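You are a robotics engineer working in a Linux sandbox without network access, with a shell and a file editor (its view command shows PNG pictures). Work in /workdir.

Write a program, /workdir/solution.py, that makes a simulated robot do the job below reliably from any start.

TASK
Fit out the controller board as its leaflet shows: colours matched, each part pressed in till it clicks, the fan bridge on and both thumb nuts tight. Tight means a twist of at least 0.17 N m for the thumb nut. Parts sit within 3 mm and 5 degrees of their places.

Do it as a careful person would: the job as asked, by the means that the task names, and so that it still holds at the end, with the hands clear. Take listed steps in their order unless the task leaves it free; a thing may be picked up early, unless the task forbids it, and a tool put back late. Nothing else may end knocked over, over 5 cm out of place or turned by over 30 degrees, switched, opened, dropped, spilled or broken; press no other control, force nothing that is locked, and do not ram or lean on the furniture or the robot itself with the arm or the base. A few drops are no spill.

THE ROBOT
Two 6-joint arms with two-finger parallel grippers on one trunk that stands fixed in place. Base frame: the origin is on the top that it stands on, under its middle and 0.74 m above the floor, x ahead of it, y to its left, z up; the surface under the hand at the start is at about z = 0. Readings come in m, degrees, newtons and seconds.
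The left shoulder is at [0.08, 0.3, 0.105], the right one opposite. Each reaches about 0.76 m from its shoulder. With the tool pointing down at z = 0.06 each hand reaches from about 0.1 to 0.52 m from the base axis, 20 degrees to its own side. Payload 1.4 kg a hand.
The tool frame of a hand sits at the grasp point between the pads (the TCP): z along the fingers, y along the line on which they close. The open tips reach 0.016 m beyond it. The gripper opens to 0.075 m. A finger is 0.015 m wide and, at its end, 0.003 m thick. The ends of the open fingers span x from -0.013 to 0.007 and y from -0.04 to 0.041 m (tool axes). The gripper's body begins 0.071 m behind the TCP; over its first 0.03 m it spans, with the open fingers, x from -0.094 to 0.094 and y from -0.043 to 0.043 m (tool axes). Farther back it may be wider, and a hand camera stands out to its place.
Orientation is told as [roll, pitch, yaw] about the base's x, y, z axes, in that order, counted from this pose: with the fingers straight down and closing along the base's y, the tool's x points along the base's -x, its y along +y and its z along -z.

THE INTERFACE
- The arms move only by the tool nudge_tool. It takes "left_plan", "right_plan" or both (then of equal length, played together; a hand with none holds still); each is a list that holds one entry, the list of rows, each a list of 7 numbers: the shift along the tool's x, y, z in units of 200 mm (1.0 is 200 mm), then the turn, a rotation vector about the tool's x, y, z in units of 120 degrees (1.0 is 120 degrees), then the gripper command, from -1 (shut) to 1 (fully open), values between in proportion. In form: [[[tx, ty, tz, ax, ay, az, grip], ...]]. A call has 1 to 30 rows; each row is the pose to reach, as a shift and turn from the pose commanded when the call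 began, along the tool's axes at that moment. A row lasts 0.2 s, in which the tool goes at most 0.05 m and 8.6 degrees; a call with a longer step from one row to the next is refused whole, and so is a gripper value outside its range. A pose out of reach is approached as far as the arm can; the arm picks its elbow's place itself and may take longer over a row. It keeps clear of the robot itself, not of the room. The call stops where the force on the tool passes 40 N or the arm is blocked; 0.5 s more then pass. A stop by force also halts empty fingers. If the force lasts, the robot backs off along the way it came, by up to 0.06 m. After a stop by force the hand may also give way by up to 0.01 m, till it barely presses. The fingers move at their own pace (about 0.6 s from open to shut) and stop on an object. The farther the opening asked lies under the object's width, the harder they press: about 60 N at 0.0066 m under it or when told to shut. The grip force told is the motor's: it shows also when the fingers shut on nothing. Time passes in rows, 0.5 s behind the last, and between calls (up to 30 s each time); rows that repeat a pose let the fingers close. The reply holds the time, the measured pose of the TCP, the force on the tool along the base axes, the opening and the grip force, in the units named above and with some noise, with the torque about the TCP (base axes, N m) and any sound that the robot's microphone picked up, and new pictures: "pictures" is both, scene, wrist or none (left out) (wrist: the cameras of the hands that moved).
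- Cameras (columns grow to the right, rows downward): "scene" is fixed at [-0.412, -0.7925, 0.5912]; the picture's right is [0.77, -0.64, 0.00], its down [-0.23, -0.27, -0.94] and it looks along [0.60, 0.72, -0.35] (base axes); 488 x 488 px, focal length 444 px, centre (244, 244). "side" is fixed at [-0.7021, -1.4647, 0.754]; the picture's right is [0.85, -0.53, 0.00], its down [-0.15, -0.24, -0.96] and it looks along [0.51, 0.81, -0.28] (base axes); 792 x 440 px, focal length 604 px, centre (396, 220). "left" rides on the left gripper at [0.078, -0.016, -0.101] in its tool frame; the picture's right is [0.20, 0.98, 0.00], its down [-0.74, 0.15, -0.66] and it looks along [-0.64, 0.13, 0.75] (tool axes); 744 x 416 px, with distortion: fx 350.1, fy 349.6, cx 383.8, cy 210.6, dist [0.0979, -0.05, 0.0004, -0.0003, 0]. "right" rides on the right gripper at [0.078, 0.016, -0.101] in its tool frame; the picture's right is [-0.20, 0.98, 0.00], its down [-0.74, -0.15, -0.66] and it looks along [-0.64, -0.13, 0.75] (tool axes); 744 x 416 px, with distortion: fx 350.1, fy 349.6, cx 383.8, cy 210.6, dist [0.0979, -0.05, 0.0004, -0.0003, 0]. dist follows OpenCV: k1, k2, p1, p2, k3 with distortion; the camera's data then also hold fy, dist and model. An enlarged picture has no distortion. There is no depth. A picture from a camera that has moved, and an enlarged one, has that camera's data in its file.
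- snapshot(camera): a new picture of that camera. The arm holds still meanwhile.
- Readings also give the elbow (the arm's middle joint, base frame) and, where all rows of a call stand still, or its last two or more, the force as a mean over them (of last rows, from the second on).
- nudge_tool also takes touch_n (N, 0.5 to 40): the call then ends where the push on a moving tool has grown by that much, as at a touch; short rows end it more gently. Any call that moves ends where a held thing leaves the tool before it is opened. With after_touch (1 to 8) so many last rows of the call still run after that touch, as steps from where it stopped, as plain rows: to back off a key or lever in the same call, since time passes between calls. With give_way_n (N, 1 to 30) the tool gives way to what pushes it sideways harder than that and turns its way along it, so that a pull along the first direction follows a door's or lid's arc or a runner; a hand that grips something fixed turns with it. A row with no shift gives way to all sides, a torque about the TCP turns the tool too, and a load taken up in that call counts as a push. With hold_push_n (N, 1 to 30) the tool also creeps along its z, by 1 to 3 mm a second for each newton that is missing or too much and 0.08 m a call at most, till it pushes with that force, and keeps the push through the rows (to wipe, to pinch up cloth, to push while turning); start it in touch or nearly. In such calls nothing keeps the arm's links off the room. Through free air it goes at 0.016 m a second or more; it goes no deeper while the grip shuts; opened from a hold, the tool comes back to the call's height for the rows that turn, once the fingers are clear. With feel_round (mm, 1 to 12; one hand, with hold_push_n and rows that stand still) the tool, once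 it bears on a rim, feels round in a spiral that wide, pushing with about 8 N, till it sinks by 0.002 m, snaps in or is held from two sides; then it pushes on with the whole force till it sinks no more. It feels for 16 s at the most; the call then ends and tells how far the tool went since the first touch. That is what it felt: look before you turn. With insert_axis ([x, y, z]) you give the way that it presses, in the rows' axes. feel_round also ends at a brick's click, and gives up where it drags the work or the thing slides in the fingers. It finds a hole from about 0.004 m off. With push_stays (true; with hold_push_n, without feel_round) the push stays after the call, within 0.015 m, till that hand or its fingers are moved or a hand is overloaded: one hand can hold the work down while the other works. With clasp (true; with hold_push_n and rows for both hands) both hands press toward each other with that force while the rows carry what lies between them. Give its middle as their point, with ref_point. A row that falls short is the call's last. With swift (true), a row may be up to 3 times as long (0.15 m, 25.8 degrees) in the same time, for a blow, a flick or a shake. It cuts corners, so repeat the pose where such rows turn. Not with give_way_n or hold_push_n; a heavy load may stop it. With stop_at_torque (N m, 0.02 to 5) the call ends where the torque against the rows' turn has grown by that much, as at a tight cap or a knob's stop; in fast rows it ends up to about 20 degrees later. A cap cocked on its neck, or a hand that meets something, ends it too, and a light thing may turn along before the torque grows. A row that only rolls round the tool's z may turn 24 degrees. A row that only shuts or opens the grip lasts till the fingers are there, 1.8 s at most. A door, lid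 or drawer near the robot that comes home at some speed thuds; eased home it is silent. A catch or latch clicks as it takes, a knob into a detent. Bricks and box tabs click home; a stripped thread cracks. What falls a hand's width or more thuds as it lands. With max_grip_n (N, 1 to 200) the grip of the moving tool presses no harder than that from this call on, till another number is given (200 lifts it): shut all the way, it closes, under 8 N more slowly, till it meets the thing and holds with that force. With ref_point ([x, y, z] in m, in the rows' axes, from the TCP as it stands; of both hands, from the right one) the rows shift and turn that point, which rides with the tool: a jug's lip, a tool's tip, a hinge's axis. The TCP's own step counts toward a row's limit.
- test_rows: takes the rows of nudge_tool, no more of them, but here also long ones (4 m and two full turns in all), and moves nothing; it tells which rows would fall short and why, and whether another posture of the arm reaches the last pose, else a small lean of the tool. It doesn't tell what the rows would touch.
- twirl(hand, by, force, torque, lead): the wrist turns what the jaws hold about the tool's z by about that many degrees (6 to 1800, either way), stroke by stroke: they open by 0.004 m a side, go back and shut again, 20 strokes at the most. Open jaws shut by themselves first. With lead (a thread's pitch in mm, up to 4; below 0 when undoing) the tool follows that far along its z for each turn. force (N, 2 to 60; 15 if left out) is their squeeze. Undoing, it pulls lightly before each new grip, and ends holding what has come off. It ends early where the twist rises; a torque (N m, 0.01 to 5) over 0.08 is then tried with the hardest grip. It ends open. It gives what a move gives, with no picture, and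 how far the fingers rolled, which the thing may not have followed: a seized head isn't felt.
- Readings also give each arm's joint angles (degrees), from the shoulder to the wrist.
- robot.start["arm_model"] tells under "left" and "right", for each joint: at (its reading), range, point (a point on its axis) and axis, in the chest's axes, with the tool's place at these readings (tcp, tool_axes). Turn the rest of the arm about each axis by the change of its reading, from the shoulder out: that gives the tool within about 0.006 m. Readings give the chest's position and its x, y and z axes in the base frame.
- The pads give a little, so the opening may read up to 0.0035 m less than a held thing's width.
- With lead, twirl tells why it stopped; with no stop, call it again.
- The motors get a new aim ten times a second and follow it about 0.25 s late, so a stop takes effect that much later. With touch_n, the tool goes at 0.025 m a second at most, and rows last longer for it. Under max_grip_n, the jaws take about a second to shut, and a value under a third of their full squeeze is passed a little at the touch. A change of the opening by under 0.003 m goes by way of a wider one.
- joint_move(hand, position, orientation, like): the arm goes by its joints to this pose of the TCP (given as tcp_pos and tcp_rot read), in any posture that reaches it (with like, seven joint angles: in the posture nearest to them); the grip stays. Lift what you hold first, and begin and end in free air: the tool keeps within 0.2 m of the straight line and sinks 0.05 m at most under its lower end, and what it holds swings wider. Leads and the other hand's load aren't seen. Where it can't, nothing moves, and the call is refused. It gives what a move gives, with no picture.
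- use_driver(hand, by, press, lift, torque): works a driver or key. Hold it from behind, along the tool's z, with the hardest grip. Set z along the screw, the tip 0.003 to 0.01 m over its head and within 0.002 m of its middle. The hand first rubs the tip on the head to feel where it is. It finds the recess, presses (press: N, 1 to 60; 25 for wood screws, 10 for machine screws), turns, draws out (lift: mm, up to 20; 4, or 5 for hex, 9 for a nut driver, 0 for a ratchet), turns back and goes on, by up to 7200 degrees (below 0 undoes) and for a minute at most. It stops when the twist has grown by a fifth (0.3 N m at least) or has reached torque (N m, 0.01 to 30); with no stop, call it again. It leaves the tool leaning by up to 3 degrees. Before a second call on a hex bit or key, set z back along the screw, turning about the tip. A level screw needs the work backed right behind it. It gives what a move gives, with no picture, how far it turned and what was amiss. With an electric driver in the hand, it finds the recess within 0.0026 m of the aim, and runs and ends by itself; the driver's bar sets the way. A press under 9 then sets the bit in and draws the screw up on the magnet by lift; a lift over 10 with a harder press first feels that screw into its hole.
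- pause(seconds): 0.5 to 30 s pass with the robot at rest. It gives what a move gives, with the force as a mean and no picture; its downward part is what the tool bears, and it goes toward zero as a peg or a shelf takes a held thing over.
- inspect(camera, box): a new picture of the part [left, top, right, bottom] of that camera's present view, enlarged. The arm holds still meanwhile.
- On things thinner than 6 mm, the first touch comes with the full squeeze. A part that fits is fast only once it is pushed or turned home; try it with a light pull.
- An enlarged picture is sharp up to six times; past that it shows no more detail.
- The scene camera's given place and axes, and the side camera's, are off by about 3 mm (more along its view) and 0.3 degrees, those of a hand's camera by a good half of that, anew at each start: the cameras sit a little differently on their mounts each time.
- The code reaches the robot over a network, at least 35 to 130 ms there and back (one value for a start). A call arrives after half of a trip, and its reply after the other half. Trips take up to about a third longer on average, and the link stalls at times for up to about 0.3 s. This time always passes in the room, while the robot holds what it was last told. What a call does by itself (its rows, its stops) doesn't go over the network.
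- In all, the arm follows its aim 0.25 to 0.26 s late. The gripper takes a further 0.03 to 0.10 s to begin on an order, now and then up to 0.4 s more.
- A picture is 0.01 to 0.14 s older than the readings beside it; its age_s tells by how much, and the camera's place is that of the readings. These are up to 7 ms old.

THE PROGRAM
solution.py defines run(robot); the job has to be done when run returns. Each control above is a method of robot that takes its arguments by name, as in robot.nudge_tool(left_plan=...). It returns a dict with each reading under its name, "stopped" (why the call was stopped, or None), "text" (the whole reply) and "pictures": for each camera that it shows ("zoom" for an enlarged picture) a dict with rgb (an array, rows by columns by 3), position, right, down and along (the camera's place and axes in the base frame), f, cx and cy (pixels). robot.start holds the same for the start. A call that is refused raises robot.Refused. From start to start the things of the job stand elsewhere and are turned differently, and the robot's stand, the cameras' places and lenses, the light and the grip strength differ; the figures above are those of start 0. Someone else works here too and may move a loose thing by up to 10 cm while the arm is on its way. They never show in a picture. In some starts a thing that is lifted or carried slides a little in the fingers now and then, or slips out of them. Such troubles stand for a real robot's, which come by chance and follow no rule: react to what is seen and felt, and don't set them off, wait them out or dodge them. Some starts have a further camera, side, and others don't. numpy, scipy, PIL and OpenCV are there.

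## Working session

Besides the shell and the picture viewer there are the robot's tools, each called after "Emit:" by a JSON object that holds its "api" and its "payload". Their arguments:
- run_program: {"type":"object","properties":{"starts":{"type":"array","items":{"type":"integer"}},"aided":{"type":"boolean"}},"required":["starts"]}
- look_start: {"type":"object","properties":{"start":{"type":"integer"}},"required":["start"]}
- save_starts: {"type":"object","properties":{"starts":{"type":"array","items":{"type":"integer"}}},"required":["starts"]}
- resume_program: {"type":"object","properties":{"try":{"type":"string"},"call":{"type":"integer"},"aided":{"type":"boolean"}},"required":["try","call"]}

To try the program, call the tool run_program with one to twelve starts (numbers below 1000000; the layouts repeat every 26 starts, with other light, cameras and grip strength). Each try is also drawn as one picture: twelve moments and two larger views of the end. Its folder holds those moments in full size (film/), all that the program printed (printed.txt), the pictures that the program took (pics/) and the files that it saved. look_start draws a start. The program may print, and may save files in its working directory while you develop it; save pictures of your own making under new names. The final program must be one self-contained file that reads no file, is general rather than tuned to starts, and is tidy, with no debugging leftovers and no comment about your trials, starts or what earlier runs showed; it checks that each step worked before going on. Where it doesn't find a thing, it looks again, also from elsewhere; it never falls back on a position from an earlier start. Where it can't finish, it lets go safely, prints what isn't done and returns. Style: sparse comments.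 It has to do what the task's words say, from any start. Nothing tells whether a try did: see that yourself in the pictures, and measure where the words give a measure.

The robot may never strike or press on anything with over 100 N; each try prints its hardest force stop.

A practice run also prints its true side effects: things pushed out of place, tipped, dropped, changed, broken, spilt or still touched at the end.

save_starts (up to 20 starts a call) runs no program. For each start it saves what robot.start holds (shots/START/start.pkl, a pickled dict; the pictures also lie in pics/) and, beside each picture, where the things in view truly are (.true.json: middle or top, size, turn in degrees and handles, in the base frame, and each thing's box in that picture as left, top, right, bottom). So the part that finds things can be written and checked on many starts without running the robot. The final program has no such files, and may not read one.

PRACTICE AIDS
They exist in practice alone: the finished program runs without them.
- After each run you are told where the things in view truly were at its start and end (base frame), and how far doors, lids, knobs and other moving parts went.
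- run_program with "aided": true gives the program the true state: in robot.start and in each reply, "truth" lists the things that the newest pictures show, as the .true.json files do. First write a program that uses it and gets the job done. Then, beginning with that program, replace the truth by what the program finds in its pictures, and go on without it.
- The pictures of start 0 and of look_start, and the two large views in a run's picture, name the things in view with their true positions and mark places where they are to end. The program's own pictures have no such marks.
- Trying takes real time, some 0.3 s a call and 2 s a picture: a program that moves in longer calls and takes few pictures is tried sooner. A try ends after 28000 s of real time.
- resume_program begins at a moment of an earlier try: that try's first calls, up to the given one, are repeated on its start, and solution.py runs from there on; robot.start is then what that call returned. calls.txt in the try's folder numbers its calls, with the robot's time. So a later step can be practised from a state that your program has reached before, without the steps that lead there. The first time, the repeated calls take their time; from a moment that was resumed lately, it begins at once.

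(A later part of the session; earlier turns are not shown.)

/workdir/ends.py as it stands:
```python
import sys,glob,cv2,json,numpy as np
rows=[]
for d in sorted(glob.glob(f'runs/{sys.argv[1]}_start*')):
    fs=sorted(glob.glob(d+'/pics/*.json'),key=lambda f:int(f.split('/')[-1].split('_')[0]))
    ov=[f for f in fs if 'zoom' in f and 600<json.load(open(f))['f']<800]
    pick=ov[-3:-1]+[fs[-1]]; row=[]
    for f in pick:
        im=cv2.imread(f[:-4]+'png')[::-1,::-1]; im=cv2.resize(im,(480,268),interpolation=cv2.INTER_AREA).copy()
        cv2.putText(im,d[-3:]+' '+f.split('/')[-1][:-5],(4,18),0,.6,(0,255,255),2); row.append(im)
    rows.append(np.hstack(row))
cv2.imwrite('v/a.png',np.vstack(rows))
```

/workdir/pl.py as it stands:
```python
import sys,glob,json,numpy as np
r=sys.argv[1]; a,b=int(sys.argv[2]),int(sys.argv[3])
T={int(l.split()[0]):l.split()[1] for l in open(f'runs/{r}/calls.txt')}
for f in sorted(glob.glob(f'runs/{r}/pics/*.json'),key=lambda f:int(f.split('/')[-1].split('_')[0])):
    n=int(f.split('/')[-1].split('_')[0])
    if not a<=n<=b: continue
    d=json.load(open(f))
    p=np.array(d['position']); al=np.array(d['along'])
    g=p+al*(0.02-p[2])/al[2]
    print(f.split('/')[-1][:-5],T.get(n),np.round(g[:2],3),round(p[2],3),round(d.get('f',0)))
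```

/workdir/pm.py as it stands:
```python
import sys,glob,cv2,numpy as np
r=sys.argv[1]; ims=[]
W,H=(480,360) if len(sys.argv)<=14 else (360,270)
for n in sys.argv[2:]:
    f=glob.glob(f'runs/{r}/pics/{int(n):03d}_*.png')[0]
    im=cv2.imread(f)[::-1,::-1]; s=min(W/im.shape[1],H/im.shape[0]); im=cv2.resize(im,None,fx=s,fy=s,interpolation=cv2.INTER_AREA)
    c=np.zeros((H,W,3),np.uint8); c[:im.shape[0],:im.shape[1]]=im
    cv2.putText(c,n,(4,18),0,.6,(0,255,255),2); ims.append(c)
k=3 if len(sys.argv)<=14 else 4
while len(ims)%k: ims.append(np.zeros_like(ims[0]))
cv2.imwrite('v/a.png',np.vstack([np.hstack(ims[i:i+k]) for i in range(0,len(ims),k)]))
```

```bash
cd /workdir && python pm.py 051_start149 191 194 199 201 204 305 && python pl.py 051_start149 299 345 | awk '{printf "%s | ", $0} NR%3==0{print ""}' | cut -c1-170; sed -n 112,247p src/f_find.py; sed -n '/^def survey_parts/,$p' src/h_map.py src/g_calib.py | head -50
```

```text
299_left 667.2 [ 0.62  -0.044] 0.236 350 | 302_left 669.0 [0.407 0.081] 0.31 350 | 305_zoom 677.6 [0.177 0.215] 0.198 1634 | 
311_right 682.8 [0.121 0.412] 0.239 350 | 314_right 687.3 [0.339 0.342] 0.203 350 | 319_right 694.8 [-0.227  0.643] 0.155 350 | 
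322_zoom 696.9 [ 0.214 -0.016] 0.327 762 | 324_zoom 698.6 [0.404 0.141] 0.256 770 | 326_zoom 706.2 [ 0.503 -0.063] 0.256 766 | 
331_zoom 710.7 [ 0.508 -0.329] 0.26 766 | 337_left 747.8 [0.312 0.528] 0.385 350 | 339_left 749.7 [0.396 0.344] 0.385 350 | 
341_left 753.0 [0.36  0.144] 0.384 350 | 343_left 760.1 [0.242 0.015] 0.382 350 | 
    return WOOD_RGB / wood


def merged_shares(views, corner, cell, counts):
    """The colours on a level plane, averaged over the views."""
    grid = level_grid(corner, cell, counts)
    total, weight = 0, 1e-3
    for view in views:
        shares, seen = colour_shares(view, grid)
        total, weight = total + shares, weight + seen
    return total / weight[..., None], grid


def peaks(response, spacing, least, count):
    cells = np.argwhere((response == ndimage.maximum_filter(response, spacing)) & (response > least))
    return cells[np.argsort(-response[tuple(cells.T)])[:count]]


def fit_board(shot, guess, play):
    view = shot.view()
    if play:
        for reach, cell, turns in ((play, 0.004, range(-9, 10, 3)), (0.008, 0.002, range(-2, 3, 2))):
            patch = Patch([view], guess[:3, 3], BOARD, reach, cell)
            matches = [patch.match(guess @ frame(rot(Z * turn * DEG))) for turn in turns]
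            guess = max(matches, key=lambda match: match.evidence).pose
    for _ in range(3):
        fit = Fit([view], BOARD.shape, guess, [0.01] * 3 + [0.06] * 3, shot.gripper(), spans=(6, 5, 4, 3, 2, 1.5, 1))
        guess = fit.pose
        if not 0.2 < fit.quality < 0.7:
            break
    return fit


def locate_board(shots):
    """The board's pose as the uncalibrated shots place it, or None."""
    views = [shot.view() for shot in shots]
    shares, grid = merged_shares(views, np.array([0.0, -0.7, PCB_TOP * MM]), 0.005, (130, 280))
    greens = ndimage.gaussian_filter(shares[..., [COLOUR["pcb"], COLOUR["green"]]].sum(2), 9)
    fits = []
    for cell in peaks(greens, 21, 0.15, 3):
        middle = grid[tuple(cell)]
        for view in best_views(views, middle, 0.08, 2):
            patch = Patch([view], middle, BOARD, 0.05, 0.004)
            guess = patch.matches([frame(place=Z * PCB_TOP * MM)])[0].pose
            fits.append(fit_board(shots[views.index(view)], guess, 0.01))
    fits = [fit for fit in fits if fit.quality > 0.3]
    return max(fits, key=lambda fit: fit.count).pose if fits else None


def spots(shares, grid, kind):
    """Where a small blob of the kind's colour stands out."""
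    cell = grid[1, 0, 0] - grid[0, 0, 0]
    share = shares[..., kind.colour]
    size = np.clip(0.3 * kind.shape.radius, 0.005, 0.012) / cell
    response = ndimage.gaussian_filter(share, size) - ndimage.gaussian_filter(share, 3 * size)
    return [grid[tuple(peak)] for peak in peaks(response, int(2.5 * size), 0.1, 60 if kind is NUT else 20)]


def ribbing(views, pose):
    """How strongly a heat sink's top is ribbed across its x."""
    steps = np.arange(-6, 6.1, 0.25)
    top = apply(pose, np.stack([*np.meshgrid(steps, steps, indexing="ij"), np.full((49, 49), 17)], -1) * MM)
    profiles = [tone(view.sample(view.project(top)))[..., 2].mean(1) for view in views]
    return sum(np.std(profile - ndimage.gaussian_filter1d(profile, 5)) for profile in profiles)


def above_table(kind, pose, view):
    """The pose, drawn toward the camera as far as it lies under the table's top."""
    sight = unit(view.pose[:3, 3] - pose[:3, 3])
    return shifted(pose, sight / max(sight[2], 0.5) * max(-apply(pose, kind.shape.corners)[:, 2].min(), 0))


def recognise(views, kind, spot, rests, others=(), former=None):
    """The kind's best match near the spot, its merit judged by colours and edges; None if nothing suits."""
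    radius = kind.shape.radius
    views = best_views(views, spot, radius * 0.7, 3)
    if not views:
        return None
    middle = np.r_[spot[:2], kind.shape.centre[2] * 1.3]
    cell = max(0.9 * views[0].pixel_size(middle), radius / 36)
    patch = Patch(views, middle, kind, max(0.006, radius * 0.5), cell)

    def refined(pose, doubt=RESTING):
        fit = Fit(views, kind.shape, pose, doubt, others, spans=np.array([3, 2, 1, 0.7]) * max(cell / MM, 1) ** 0.5)
        match, pose = patch.match(fit.pose), above_table(kind, fit.pose, views[0])
        merit = (match.merit + fit.quality) / 2 * (1 if upright(pose) else 0.85) * (0.8 if kind is NUT else 1)
        return match._replace(pose=pose, middle=apply(pose, kind.shape.centre), merit=merit)

    rivals = []
    for rest in rests:
        matches = patch.matches([rest])
        rivals += matches[:1]
        if not upright(rest):
            rivals.append(next(match for match in matches if angle_between(matches[0].pose, match.pose) > 2.5))
    most = max(match.evidence for match in rivals)
    rivals = [refined(match.pose) for match in rivals if match.merit > 0.25 and match.evidence > 0.7 * most]
    if former is not None:
        rivals += filter(lambda match: match.evidence > 0.7 * most > 0, [refined(patch.match(former).pose)])
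    if not rivals:
        return None
    best = max(rivals, key=lambda match: match.merit * max(match.evidence, 0) ** 0.5)
    turned = [best.pose @ frame(rot(Z * k * np.pi / 2)) for k in range(4 // min(kind.symmetry, 4))]
    if upright(best.pose):
        pose = max(turned, key=lambda pose: ribbing(views, pose) if kind in HEAT_SINKS else patch.match(pose).evidence)
        best = best if pose is turned[0] else refined(pose)
    askew = refined(best.pose, LEANING)
    return askew if askew.merit > best.merit + 0.06 else best


def recognise_perched(views, kind, middle, others):
    """The best match of a part that lies in any attitude round this middle."""
    def centred(turn, centre):
        return frame(turn, centre - turn @ kind.shape.centre)

    def placed(turn):
        """Matches the attitude in each view alone; gives the evidence, and the pose where the sight lines meet."""
        matches = [patch.match(centred(turn, middle)) for patch in patches]
        sights = unit(np.array([match.middle for match in matches]) - eyes)
        across = np.eye(3) - sights[:, None] * sights[..., None]
        shift = np.linalg.solve(across.sum(0) + 0.01 * np.eye(3), np.einsum("vij,vj->i", across, eyes - middle))
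        return sum(match.evidence for match in matches), centred(turn, middle + shift)

    def refined(pose):
        fit = Fit(views, kind.shape, pose, LEANING, others, (4, *SPANS))
        merit = (np.mean([patch.match(fit.pose).merit for patch in patches]) + fit.quality) / 2
        return Match(kind, fit.pose, apply(fit.pose, kind.shape.centre), fit.count, merit)

    patches = [Patch([view], middle, kind, 0.012, kind.shape.radius / 14) for view in views]
    eyes = np.array([view.pose[:3, 3] for view in views])
    turns = [spin(2, yaw * DEG) @ spin(0, tilt * DEG) @ spin(2, roll) for tilt in range(0, 181, 18)
             for roll in np.linspace(0, 2 * np.pi, 4 * round(4 * np.sin(tilt * DEG)) or 1, endpoint=False)
             for yaw in range(0, 360, 18) if roll < 2 * np.pi / kind.symmetry]
    guesses = sorted(map(placed, turns), key=lambda guess: -guess[0])[:20]
    best = max((refined(pose) for _, pose in guesses), key=lambda match: match.merit)
    flipped = [centred(best.pose[:3, :3] @ flip, best.middle) for flip in Rotation.create_group("O").as_matrix()]
    return max(map(refined, flipped), key=lambda match: match.merit)
def survey_parts(views, wanted, board, known, refuted=()):
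    """The best matches for the wanted kinds, apart from each other, known bodies and places refuted twice."""
    shares, grid = merged_shares(views, MAP_CORNER + Z * 0.012, CELL, MAP.shape[:2])
    reach = np.hypot(MAP[..., 0] - 0.06, np.abs(MAP[..., 1]) - 0.3)
    afar = (reach > 0.66) | (np.linalg.norm(MAP - board[:3, 3], axis=2) > 0.55) | (MAP[..., 0] < -0.09)
    shares[afar | (np.linalg.norm(MAP - MAST, axis=2) < 0.06) | (body_heights(known) > 0)] = 0
    places = [(kind, spot) for kind in KINDS if kind in wanted for spot in spots(shares, grid, kind)]
    left, chosen = list(wanted), []
    for least, rests in ((0.58, 1), (0.35, None)):
        matches = [recognise(views, kind, spot, kind.rests[:rests]) for kind, spot in places
                   if kind in left and apart(spot, chosen)]
        for match in sorted(filter(None, matches), key=lambda match: -match.merit):
            doubts = sum(kind is match.kind and not apart(place, [match]) for kind, place in refuted)
            if match.merit > least and match.kind in left and apart(match.middle, chosen) and doubts < 2:
                chosen.append(match)
                left.remove(match.kind)
    return chosen


def strays(views, kind, board, known):
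    """The places over the board where the views show the kind's colour though no known body has it there."""
    cell = 0.003
    points = apply(board, np.moveaxis(np.indices((94, 66, 22)), 0, -1) * cell - [0.14, 0.098, 0.009])
    votes, seen = np.zeros((2, *points.shape[:3]))
    for view in views:
        eye, shares = view.pose[:3, 3], suitability(view.image[::2, ::2])[..., kind.colour]
        reach, colour, _, _ = cast(known, eye, view.rays(np.indices(shares.shape).reshape(2, -1).T[:, ::-1] * 2.0))
        shares[ndimage.binary_dilation((colour == kind.colour).reshape(shares.shape), iterations=2)] = 0
        pixels = view.project(points)
        shown = view.sees(pixels)
        cells = tuple((pixels[shown] / 2 + 0.5).astype(int).T[::-1])
        in_front = np.linalg.norm(points[shown] - eye, axis=1) < reach.reshape(shares.shape)[cells]
        votes[shown] += shares[cells] * in_front
        seen += shown
    agreement = (votes / np.maximum(seen, 2)) ** 2
    response = ndimage.gaussian_filter(agreement, 0.3 * kind.shape.radius / cell, mode="constant")
    dev("  strays", [(points[tuple(peak)] / MM, round(float(response[tuple(peak)]), 2)) for peak in peaks(response, 9, 0.02, 4)])  #dev
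    return [points[tuple(peak)] for peak in peaks(response, 9, 0.06, 3)]


def apart(spot, matches):
    return all(np.linalg.norm((spot - match.middle)[:2]) > min(0.015, 1.2 * match.kind.shape.radius)
               for match in matches)


# ---------------------------------------------------------------- calibration on the board

POSE_UNITS = np.array([MM] * 3 + [DEG] * 3)
SHARED_DOUBT = np.array([100 * MM, 100 * MM, 20 * DEG, 5 * MM, DEG, DEG])
ARM_DOUBT = np.r_[np.array([3, 1, 1, 3, 1.5, 3]) * DEG, [MM] * 3]
```

View /workdir/v/a.png

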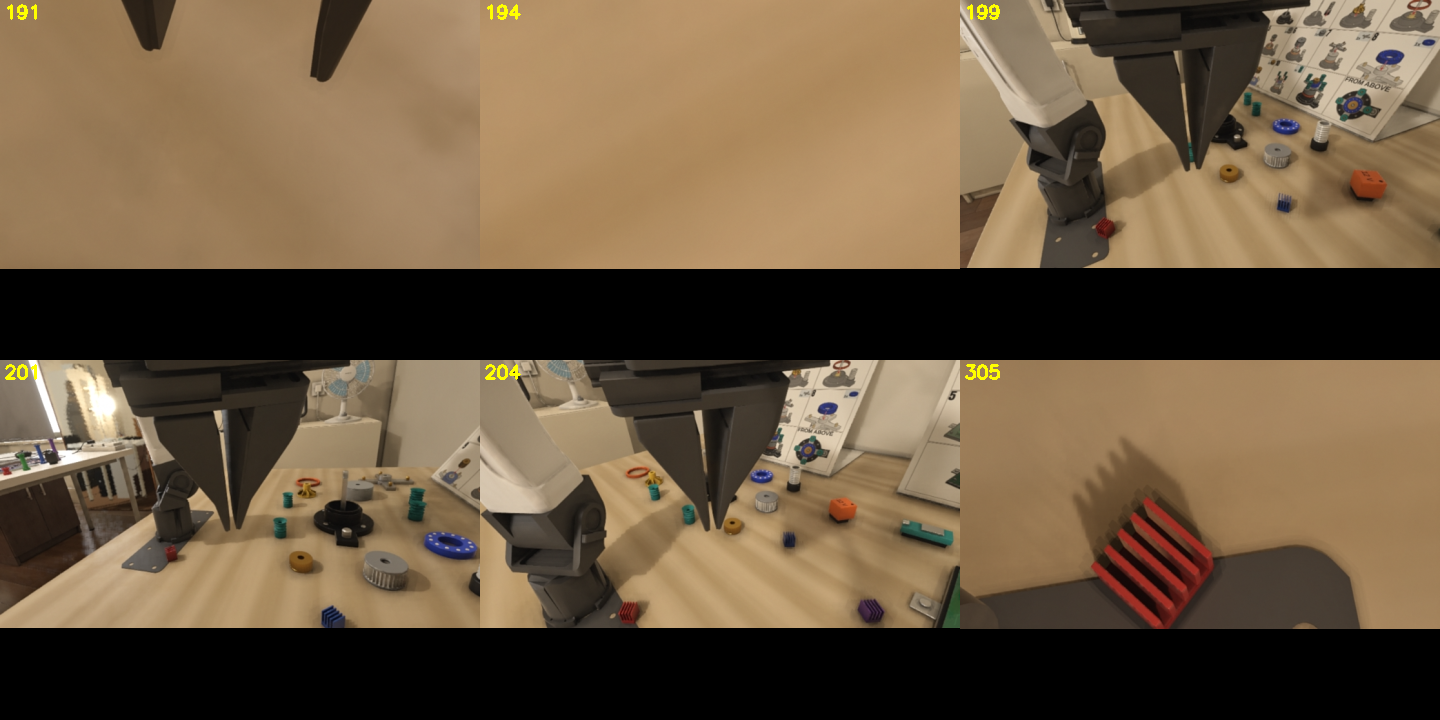

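```bash
cd /workdir && python ends.py 051 && cp v/a.png v/b.png; for r in 050_start140 050_start141 050_start142 050_start143 050_start144 050_start161 051_start145 051_start146 051_start147 051_start148 051_start150; do echo "== $r: wide pictures after the survey:" $(python pl.py $r 104 2000 | grep -v zoom | awk '{split($1,a,"_"); printf "%s ", a[1]}') "| zooms" $(python pl.py $r 100 2000 | grep -c zoom); done
```

```text
== 050_start140: wide pictures after the survey: 186 437 442 446 | zooms 52
== 050_start141: wide pictures after the survey: 111 444 449 453 | zooms 58
== 050_start142: wide pictures after the survey: 147 432 437 441 | zooms 48
== 050_start143: wide pictures after the survey: 417 424 427 | zooms 55
== 050_start144: wide pictures after the survey: 166 412 419 422 | zooms 48
== 050_start161: wide pictures after the survey: 418 423 426 | zooms 45
== 051_start145: wide pictures after the survey: 434 440 443 | zooms 49
== 051_start146: wide pictures after the survey: 399 405 409 | zooms 46
== 051_start147: wide pictures after the survey: 435 438 443 446 | zooms 52
== 051_start148: wide pictures after the survey: 535 540 543 550 552 555 560 564 572 576 578 582 587 591 593 597 723 727 729 733 737 739 741 746 749 751 753 757 759 761 763 769 771 773 775 779 781 783 785 | zooms 103
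== 051_start150: wide pictures after the survey: 496 501 504 | zooms 66
```

View /workdir/v/b.png

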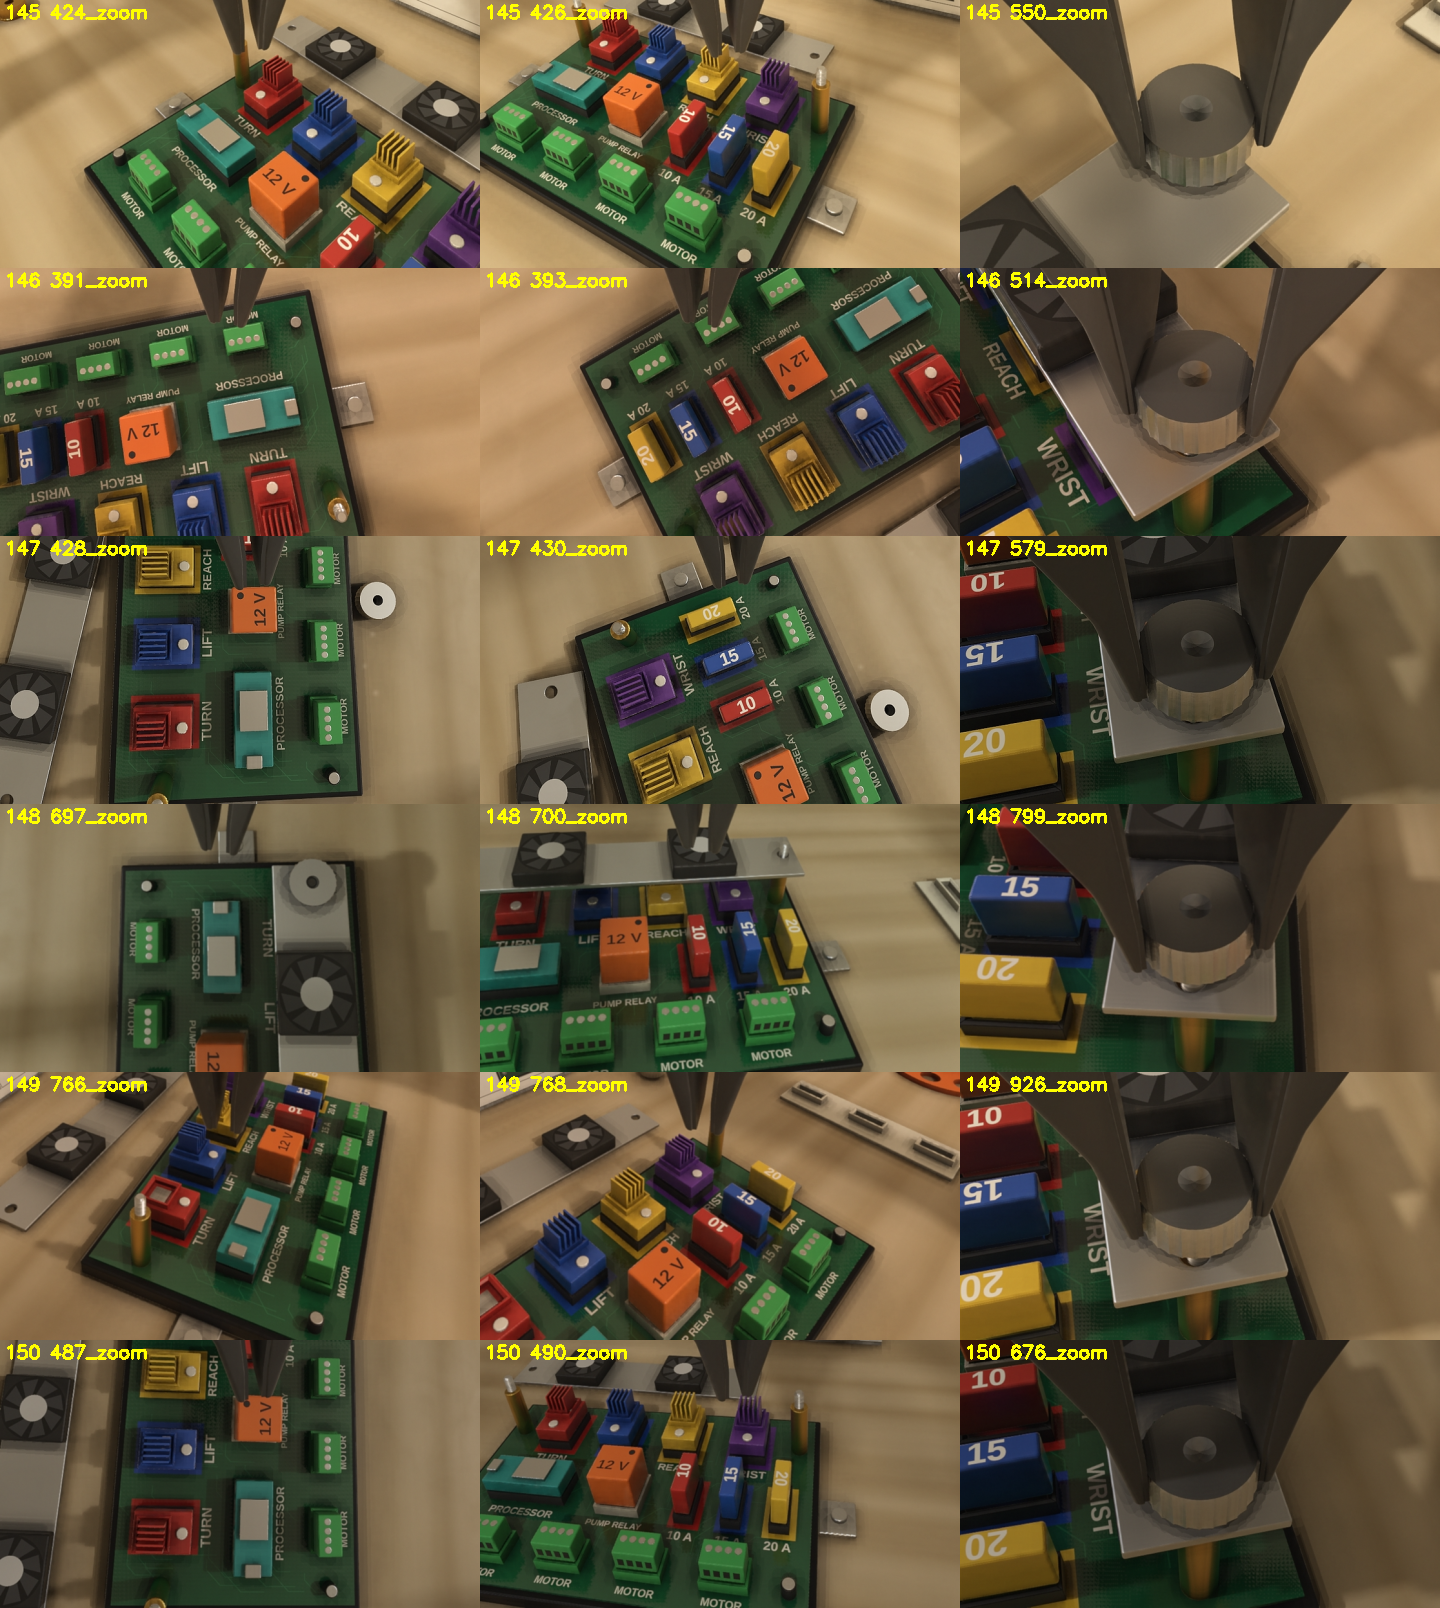

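```bash
cd /workdir && python pl.py 051_start148 540 830 | awk '{printf "%s %s %s%s%s %s | ", $1,$2,$3,$4,$5,$NF} NR%4==0{print ""}' | cut -c1-200; python pm.py 051_start148 $(python pl.py 051_start148 544 830 | grep zoom | awk '$NF>900{split($1,a,"_"); print a[1]}' | head -28); python - <<'E'
import cv2
im=cv2.imread('/workdir/runs/051_start148/film.png'); cv2.imwrite('/workdir/v/c.png',im[600:])
E
```

```text
540_left 1188.1 [0.383-0.025] 350 | 543_left 1197.0 [0.379-0.014] 350 | 548_zoom 1207.6 [0.4830.297]0.194 1546 | 550_left 1212.5 [0.440.253]0.31 350 | 
552_left 1218.9 [0.6350.304]0.24 350 | 555_left 1225.4 [0.5690.53] 350 | 558_zoom 1233.0 [0.3950.189]0.189 1604 | 560_left 1235.2 [0.4890.14] 350 | 
562_zoom 1242.3 [0.6050.416]0.174 1603 | 564_left 1250.6 [0.7040.395]0.237 350 | 566_zoom 1256.8 [0.5860.335]0.173 1603 | 568_zoom 1262.1 [0.490.32]0.177 1432 | 
570_zoom 1268.4 [0.5580.409]0.17 1563 | 572_left 1280.8 [0.5990.46] 350 | 574_zoom 1282.9 [0.5440.457]0.178 1643 | 576_left 1291.8 [0.6040.483]0.264 350 | 
578_left 1299.0 [0.6520.323]0.239 350 | 580_zoom 1305.1 [0.4710.307]0.196 1614 | 582_left 1310.7 [0.5530.407]0.266 350 | 584_zoom 1317.0 [0.530.417]0.174 1612 | 
587_left 1328.9 [0.5680.463]0.264 350 | 589_zoom 1334.3 [0.5660.428]0.174 1622 | 591_left 1340.6 [0.6070.475]0.264 350 | 593_left 1351.8 [0.6580.321]0.238 350 | 
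595_zoom 1353.8 [0.4690.308]0.195 1603 | 597_left 1362.8 [0.5530.406]0.266 350 | 599_zoom 1369.5 [0.4410.154]0.188 1603 | 601_zoom 1375.6 [0.370.167]0.151 1319 | 
606_zoom 1394.3 [0.4190.149]0.189 1011 | 692_zoom 1614.3 [0.3620.213]0.193 1603 | 694_zoom 1616.0 [0.5490.04] 758 | 697_zoom 1624.4 [0.3130.171]0.333 762 | 
700_zoom 1626.1 [0.555-0.075] 768 | 702_zoom 1627.7 [0.44-0.267] 760 | 704_zoom 1629.3 [0.48-0.132] 1329 | 706_zoom 1633.6 [0.3880.095]0.256 1296 | 
708_zoom 1638.0 [0.5620.044]0.212 1302 | 710_zoom 1639.0 [0.379-0.017] 1323 | 712_zoom 1640.8 [0.574-0.122] 1296 | 714_zoom 1642.6 [0.446-0.297] 1295 | 
717_zoom 1648.0 [0.424-0.075] 1290 | 719_zoom 1652.7 [0.5150.11] 1308 | 721_zoom 1654.3 [0.3540.182]0.257 1296 | 723_left 1655.9 [0.3180.24] 350 | 
725_zoom 1657.6 [0.4680.482]0.178 1622 | 727_left 1661.2 [0.580.561]0.237 350 | 729_left 1675.2 [0.3750.444]0.316 350 | 731_zoom 1677.8 [0.4860.496]0.184 1603 | 
733_left 1683.2 [0.5970.563]0.236 350 | 735_zoom 1688.1 [0.4410.458]0.194 1613 | 737_left 1694.6 [0.5170.492]0.266 350 | 739_left 1699.4 [0.2850.436]0.314 350 | 
741_left 1705.9 [0.3610.56] 350 | 746_left 1715.8 [0.3110.527]0.384 350 | 749_left 1724.3 [0.3930.34] 350 | 751_left 1735.6 [0.3580.141]0.384 350 | 
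753_left 1737.5 [0.2390.013]0.383 350 | 757_left 1753.2 [0.2070.061]0.381 350 | 759_left 1759.1 [0.3080.167]0.38 350 | 761_left 1764.4 [0.3440.308]0.381 350 | 
763_left 1770.7 [0.3020.45] 350 | 769_right 1792.2 [0.311-0.526] 350 | 771_right 1799.4 [0.396-0.34 350 | 773_right 1805.3 [0.359-0.14 350 | 
775_right 1810.8 [0.241-0.012] 350 | 779_right 1827.8 [0.207-0.059] 350 | 781_right 1829.9 [0.307-0.165] 350 | 783_right 1838.9 [0.341-0.307] 350 | 
785_right 1845.6 [0.302-0.448] 350 | 790_zoom 1861.8 [0.409-0.334] 1614 | 792_zoom 1868.5 [0.349-0.303] 1306 | 799_zoom 1892.6 [0.365-0.028] 999 | 
```

View /workdir/v/a.png

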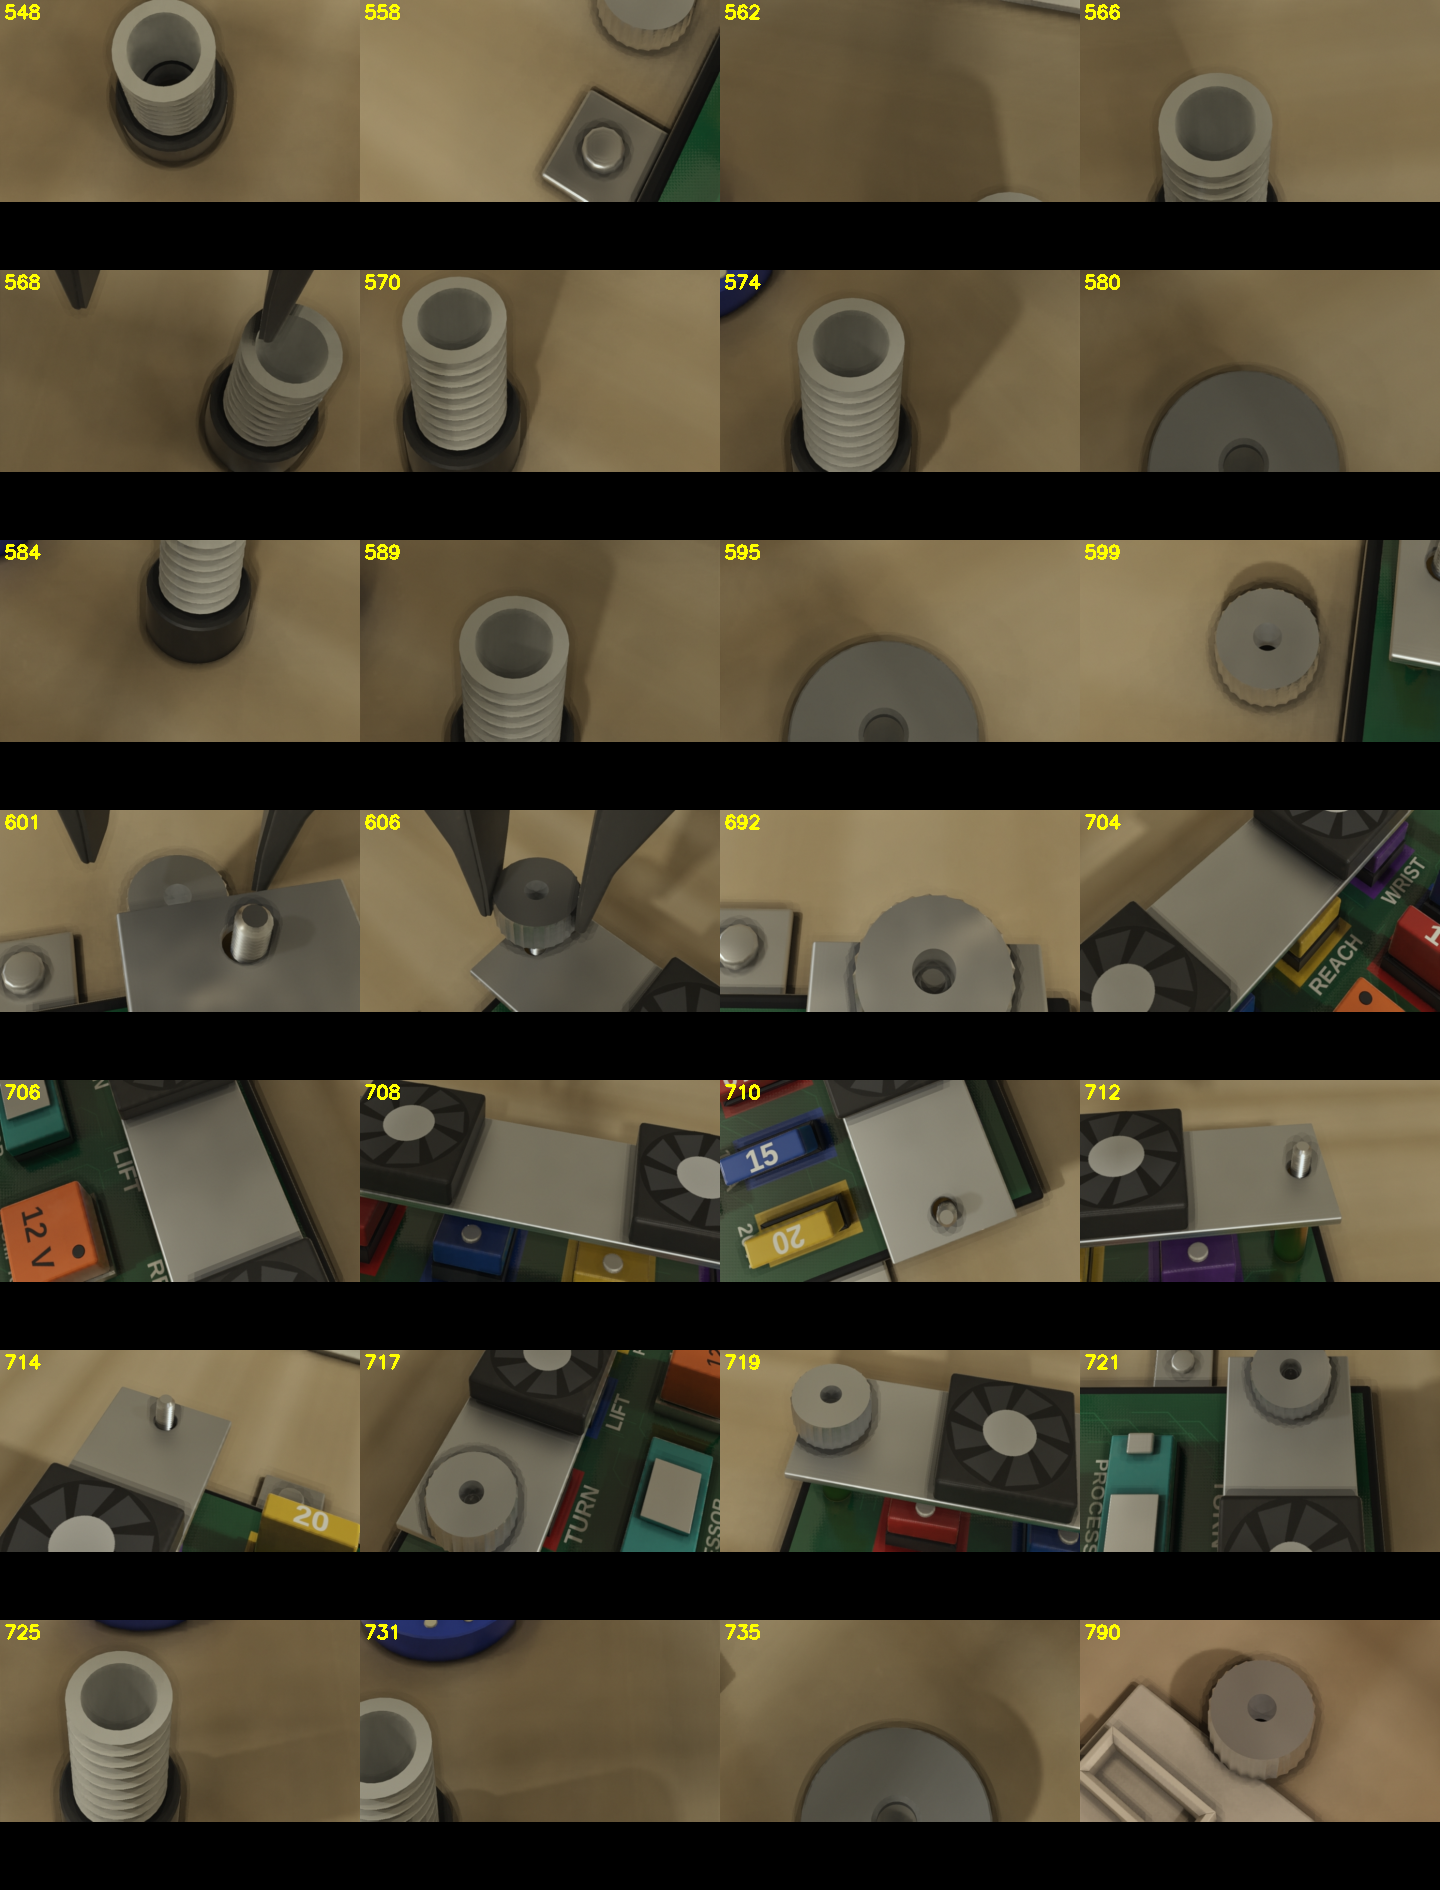

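View /workdir/v/c.png

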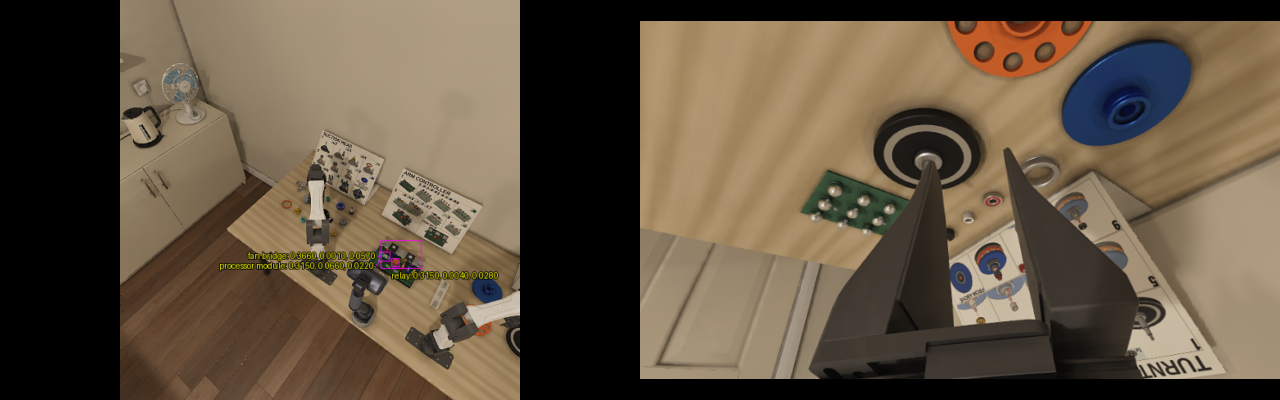

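```bash
cd /workdir && cat > pq.py <<'E'
import glob,cv2,numpy as np
rows=[]
for r,n in (('050_start140',186),('050_start141',111),('050_start142',147),('050_start144',166)):
    fs=sorted(glob.glob(f'runs/{r}/pics/*.png'),key=lambda f:int(f.split('/')[-1].split('_')[0]))
    i=[int(f.split('/')[-1].split('_')[0]) for f in fs].index(n); row=[]
    for f in fs[i-2:i+2]:
        im=cv2.resize(cv2.imread(f)[::-1,::-1],(360,202),interpolation=cv2.INTER_AREA).copy()
        cv2.putText(im,r[-3:]+' '+f.split('/')[-1][:-4],(4,18),0,.55,(0,255,255),2); row.append(im)
    rows.append(np.hstack(row))
cv2.imwrite('v/a.png',np.vstack(rows))
E
python pq.py; cmp solution.py runs/051_start150/solution.py && cmp solution.py runs/050_start140/solution.py && echo "solution.py is the file that was tried"; grep -nE "open\(|pickle|imwrite|#dev|dev\(|truth|np\.load" solution.py; grep -n "print(" solution.py; python lint.py
```

```text
solution.py is the file that was tried
2238:        print(f"Nothing is fitted: {error}.")
2244:            print(f"Not done: {seat.kind.name} ({trouble or 'it came out of its seat'}).")
once ['numpy']
attr never read set()
dev []
0 long lines 0
```

View /workdir/v/a.png

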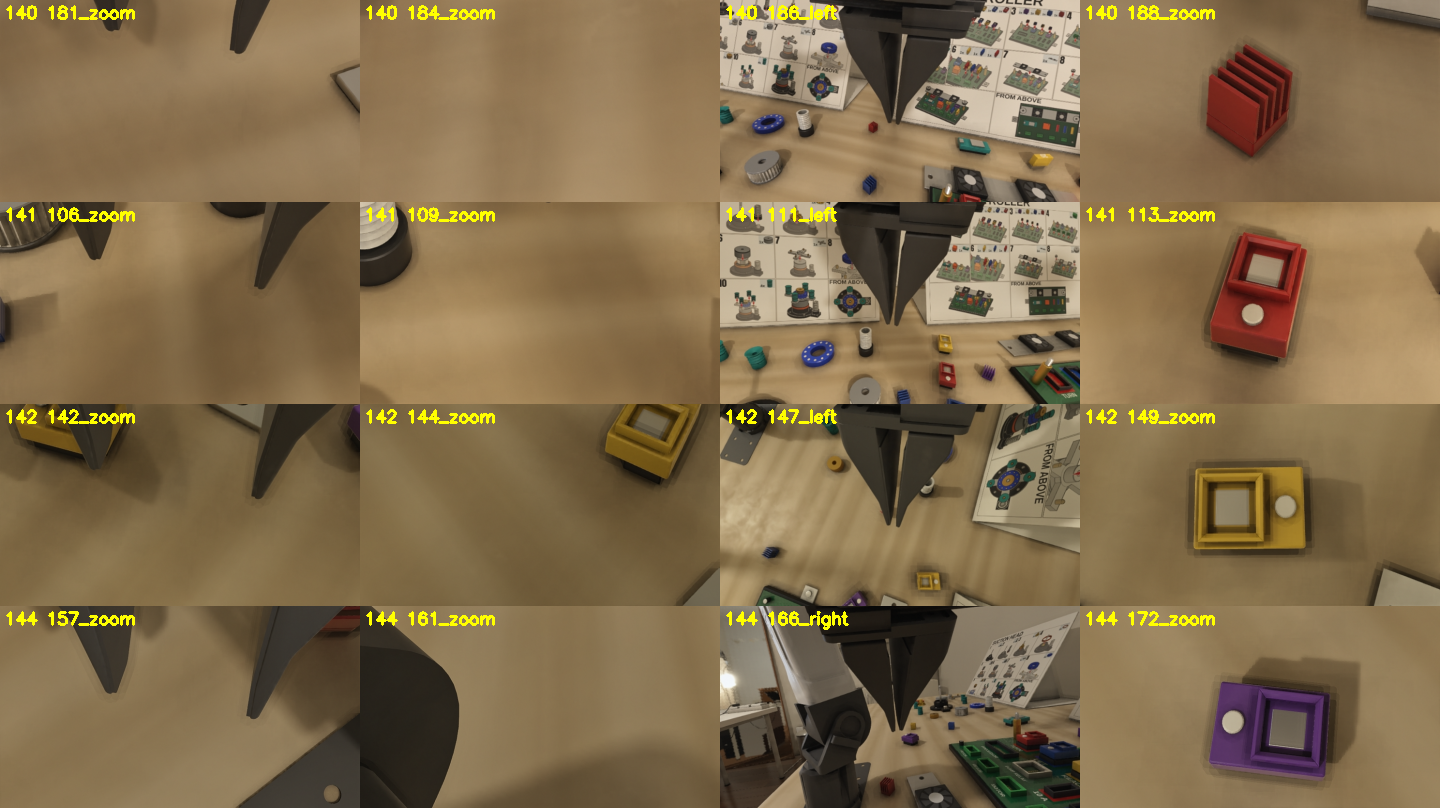

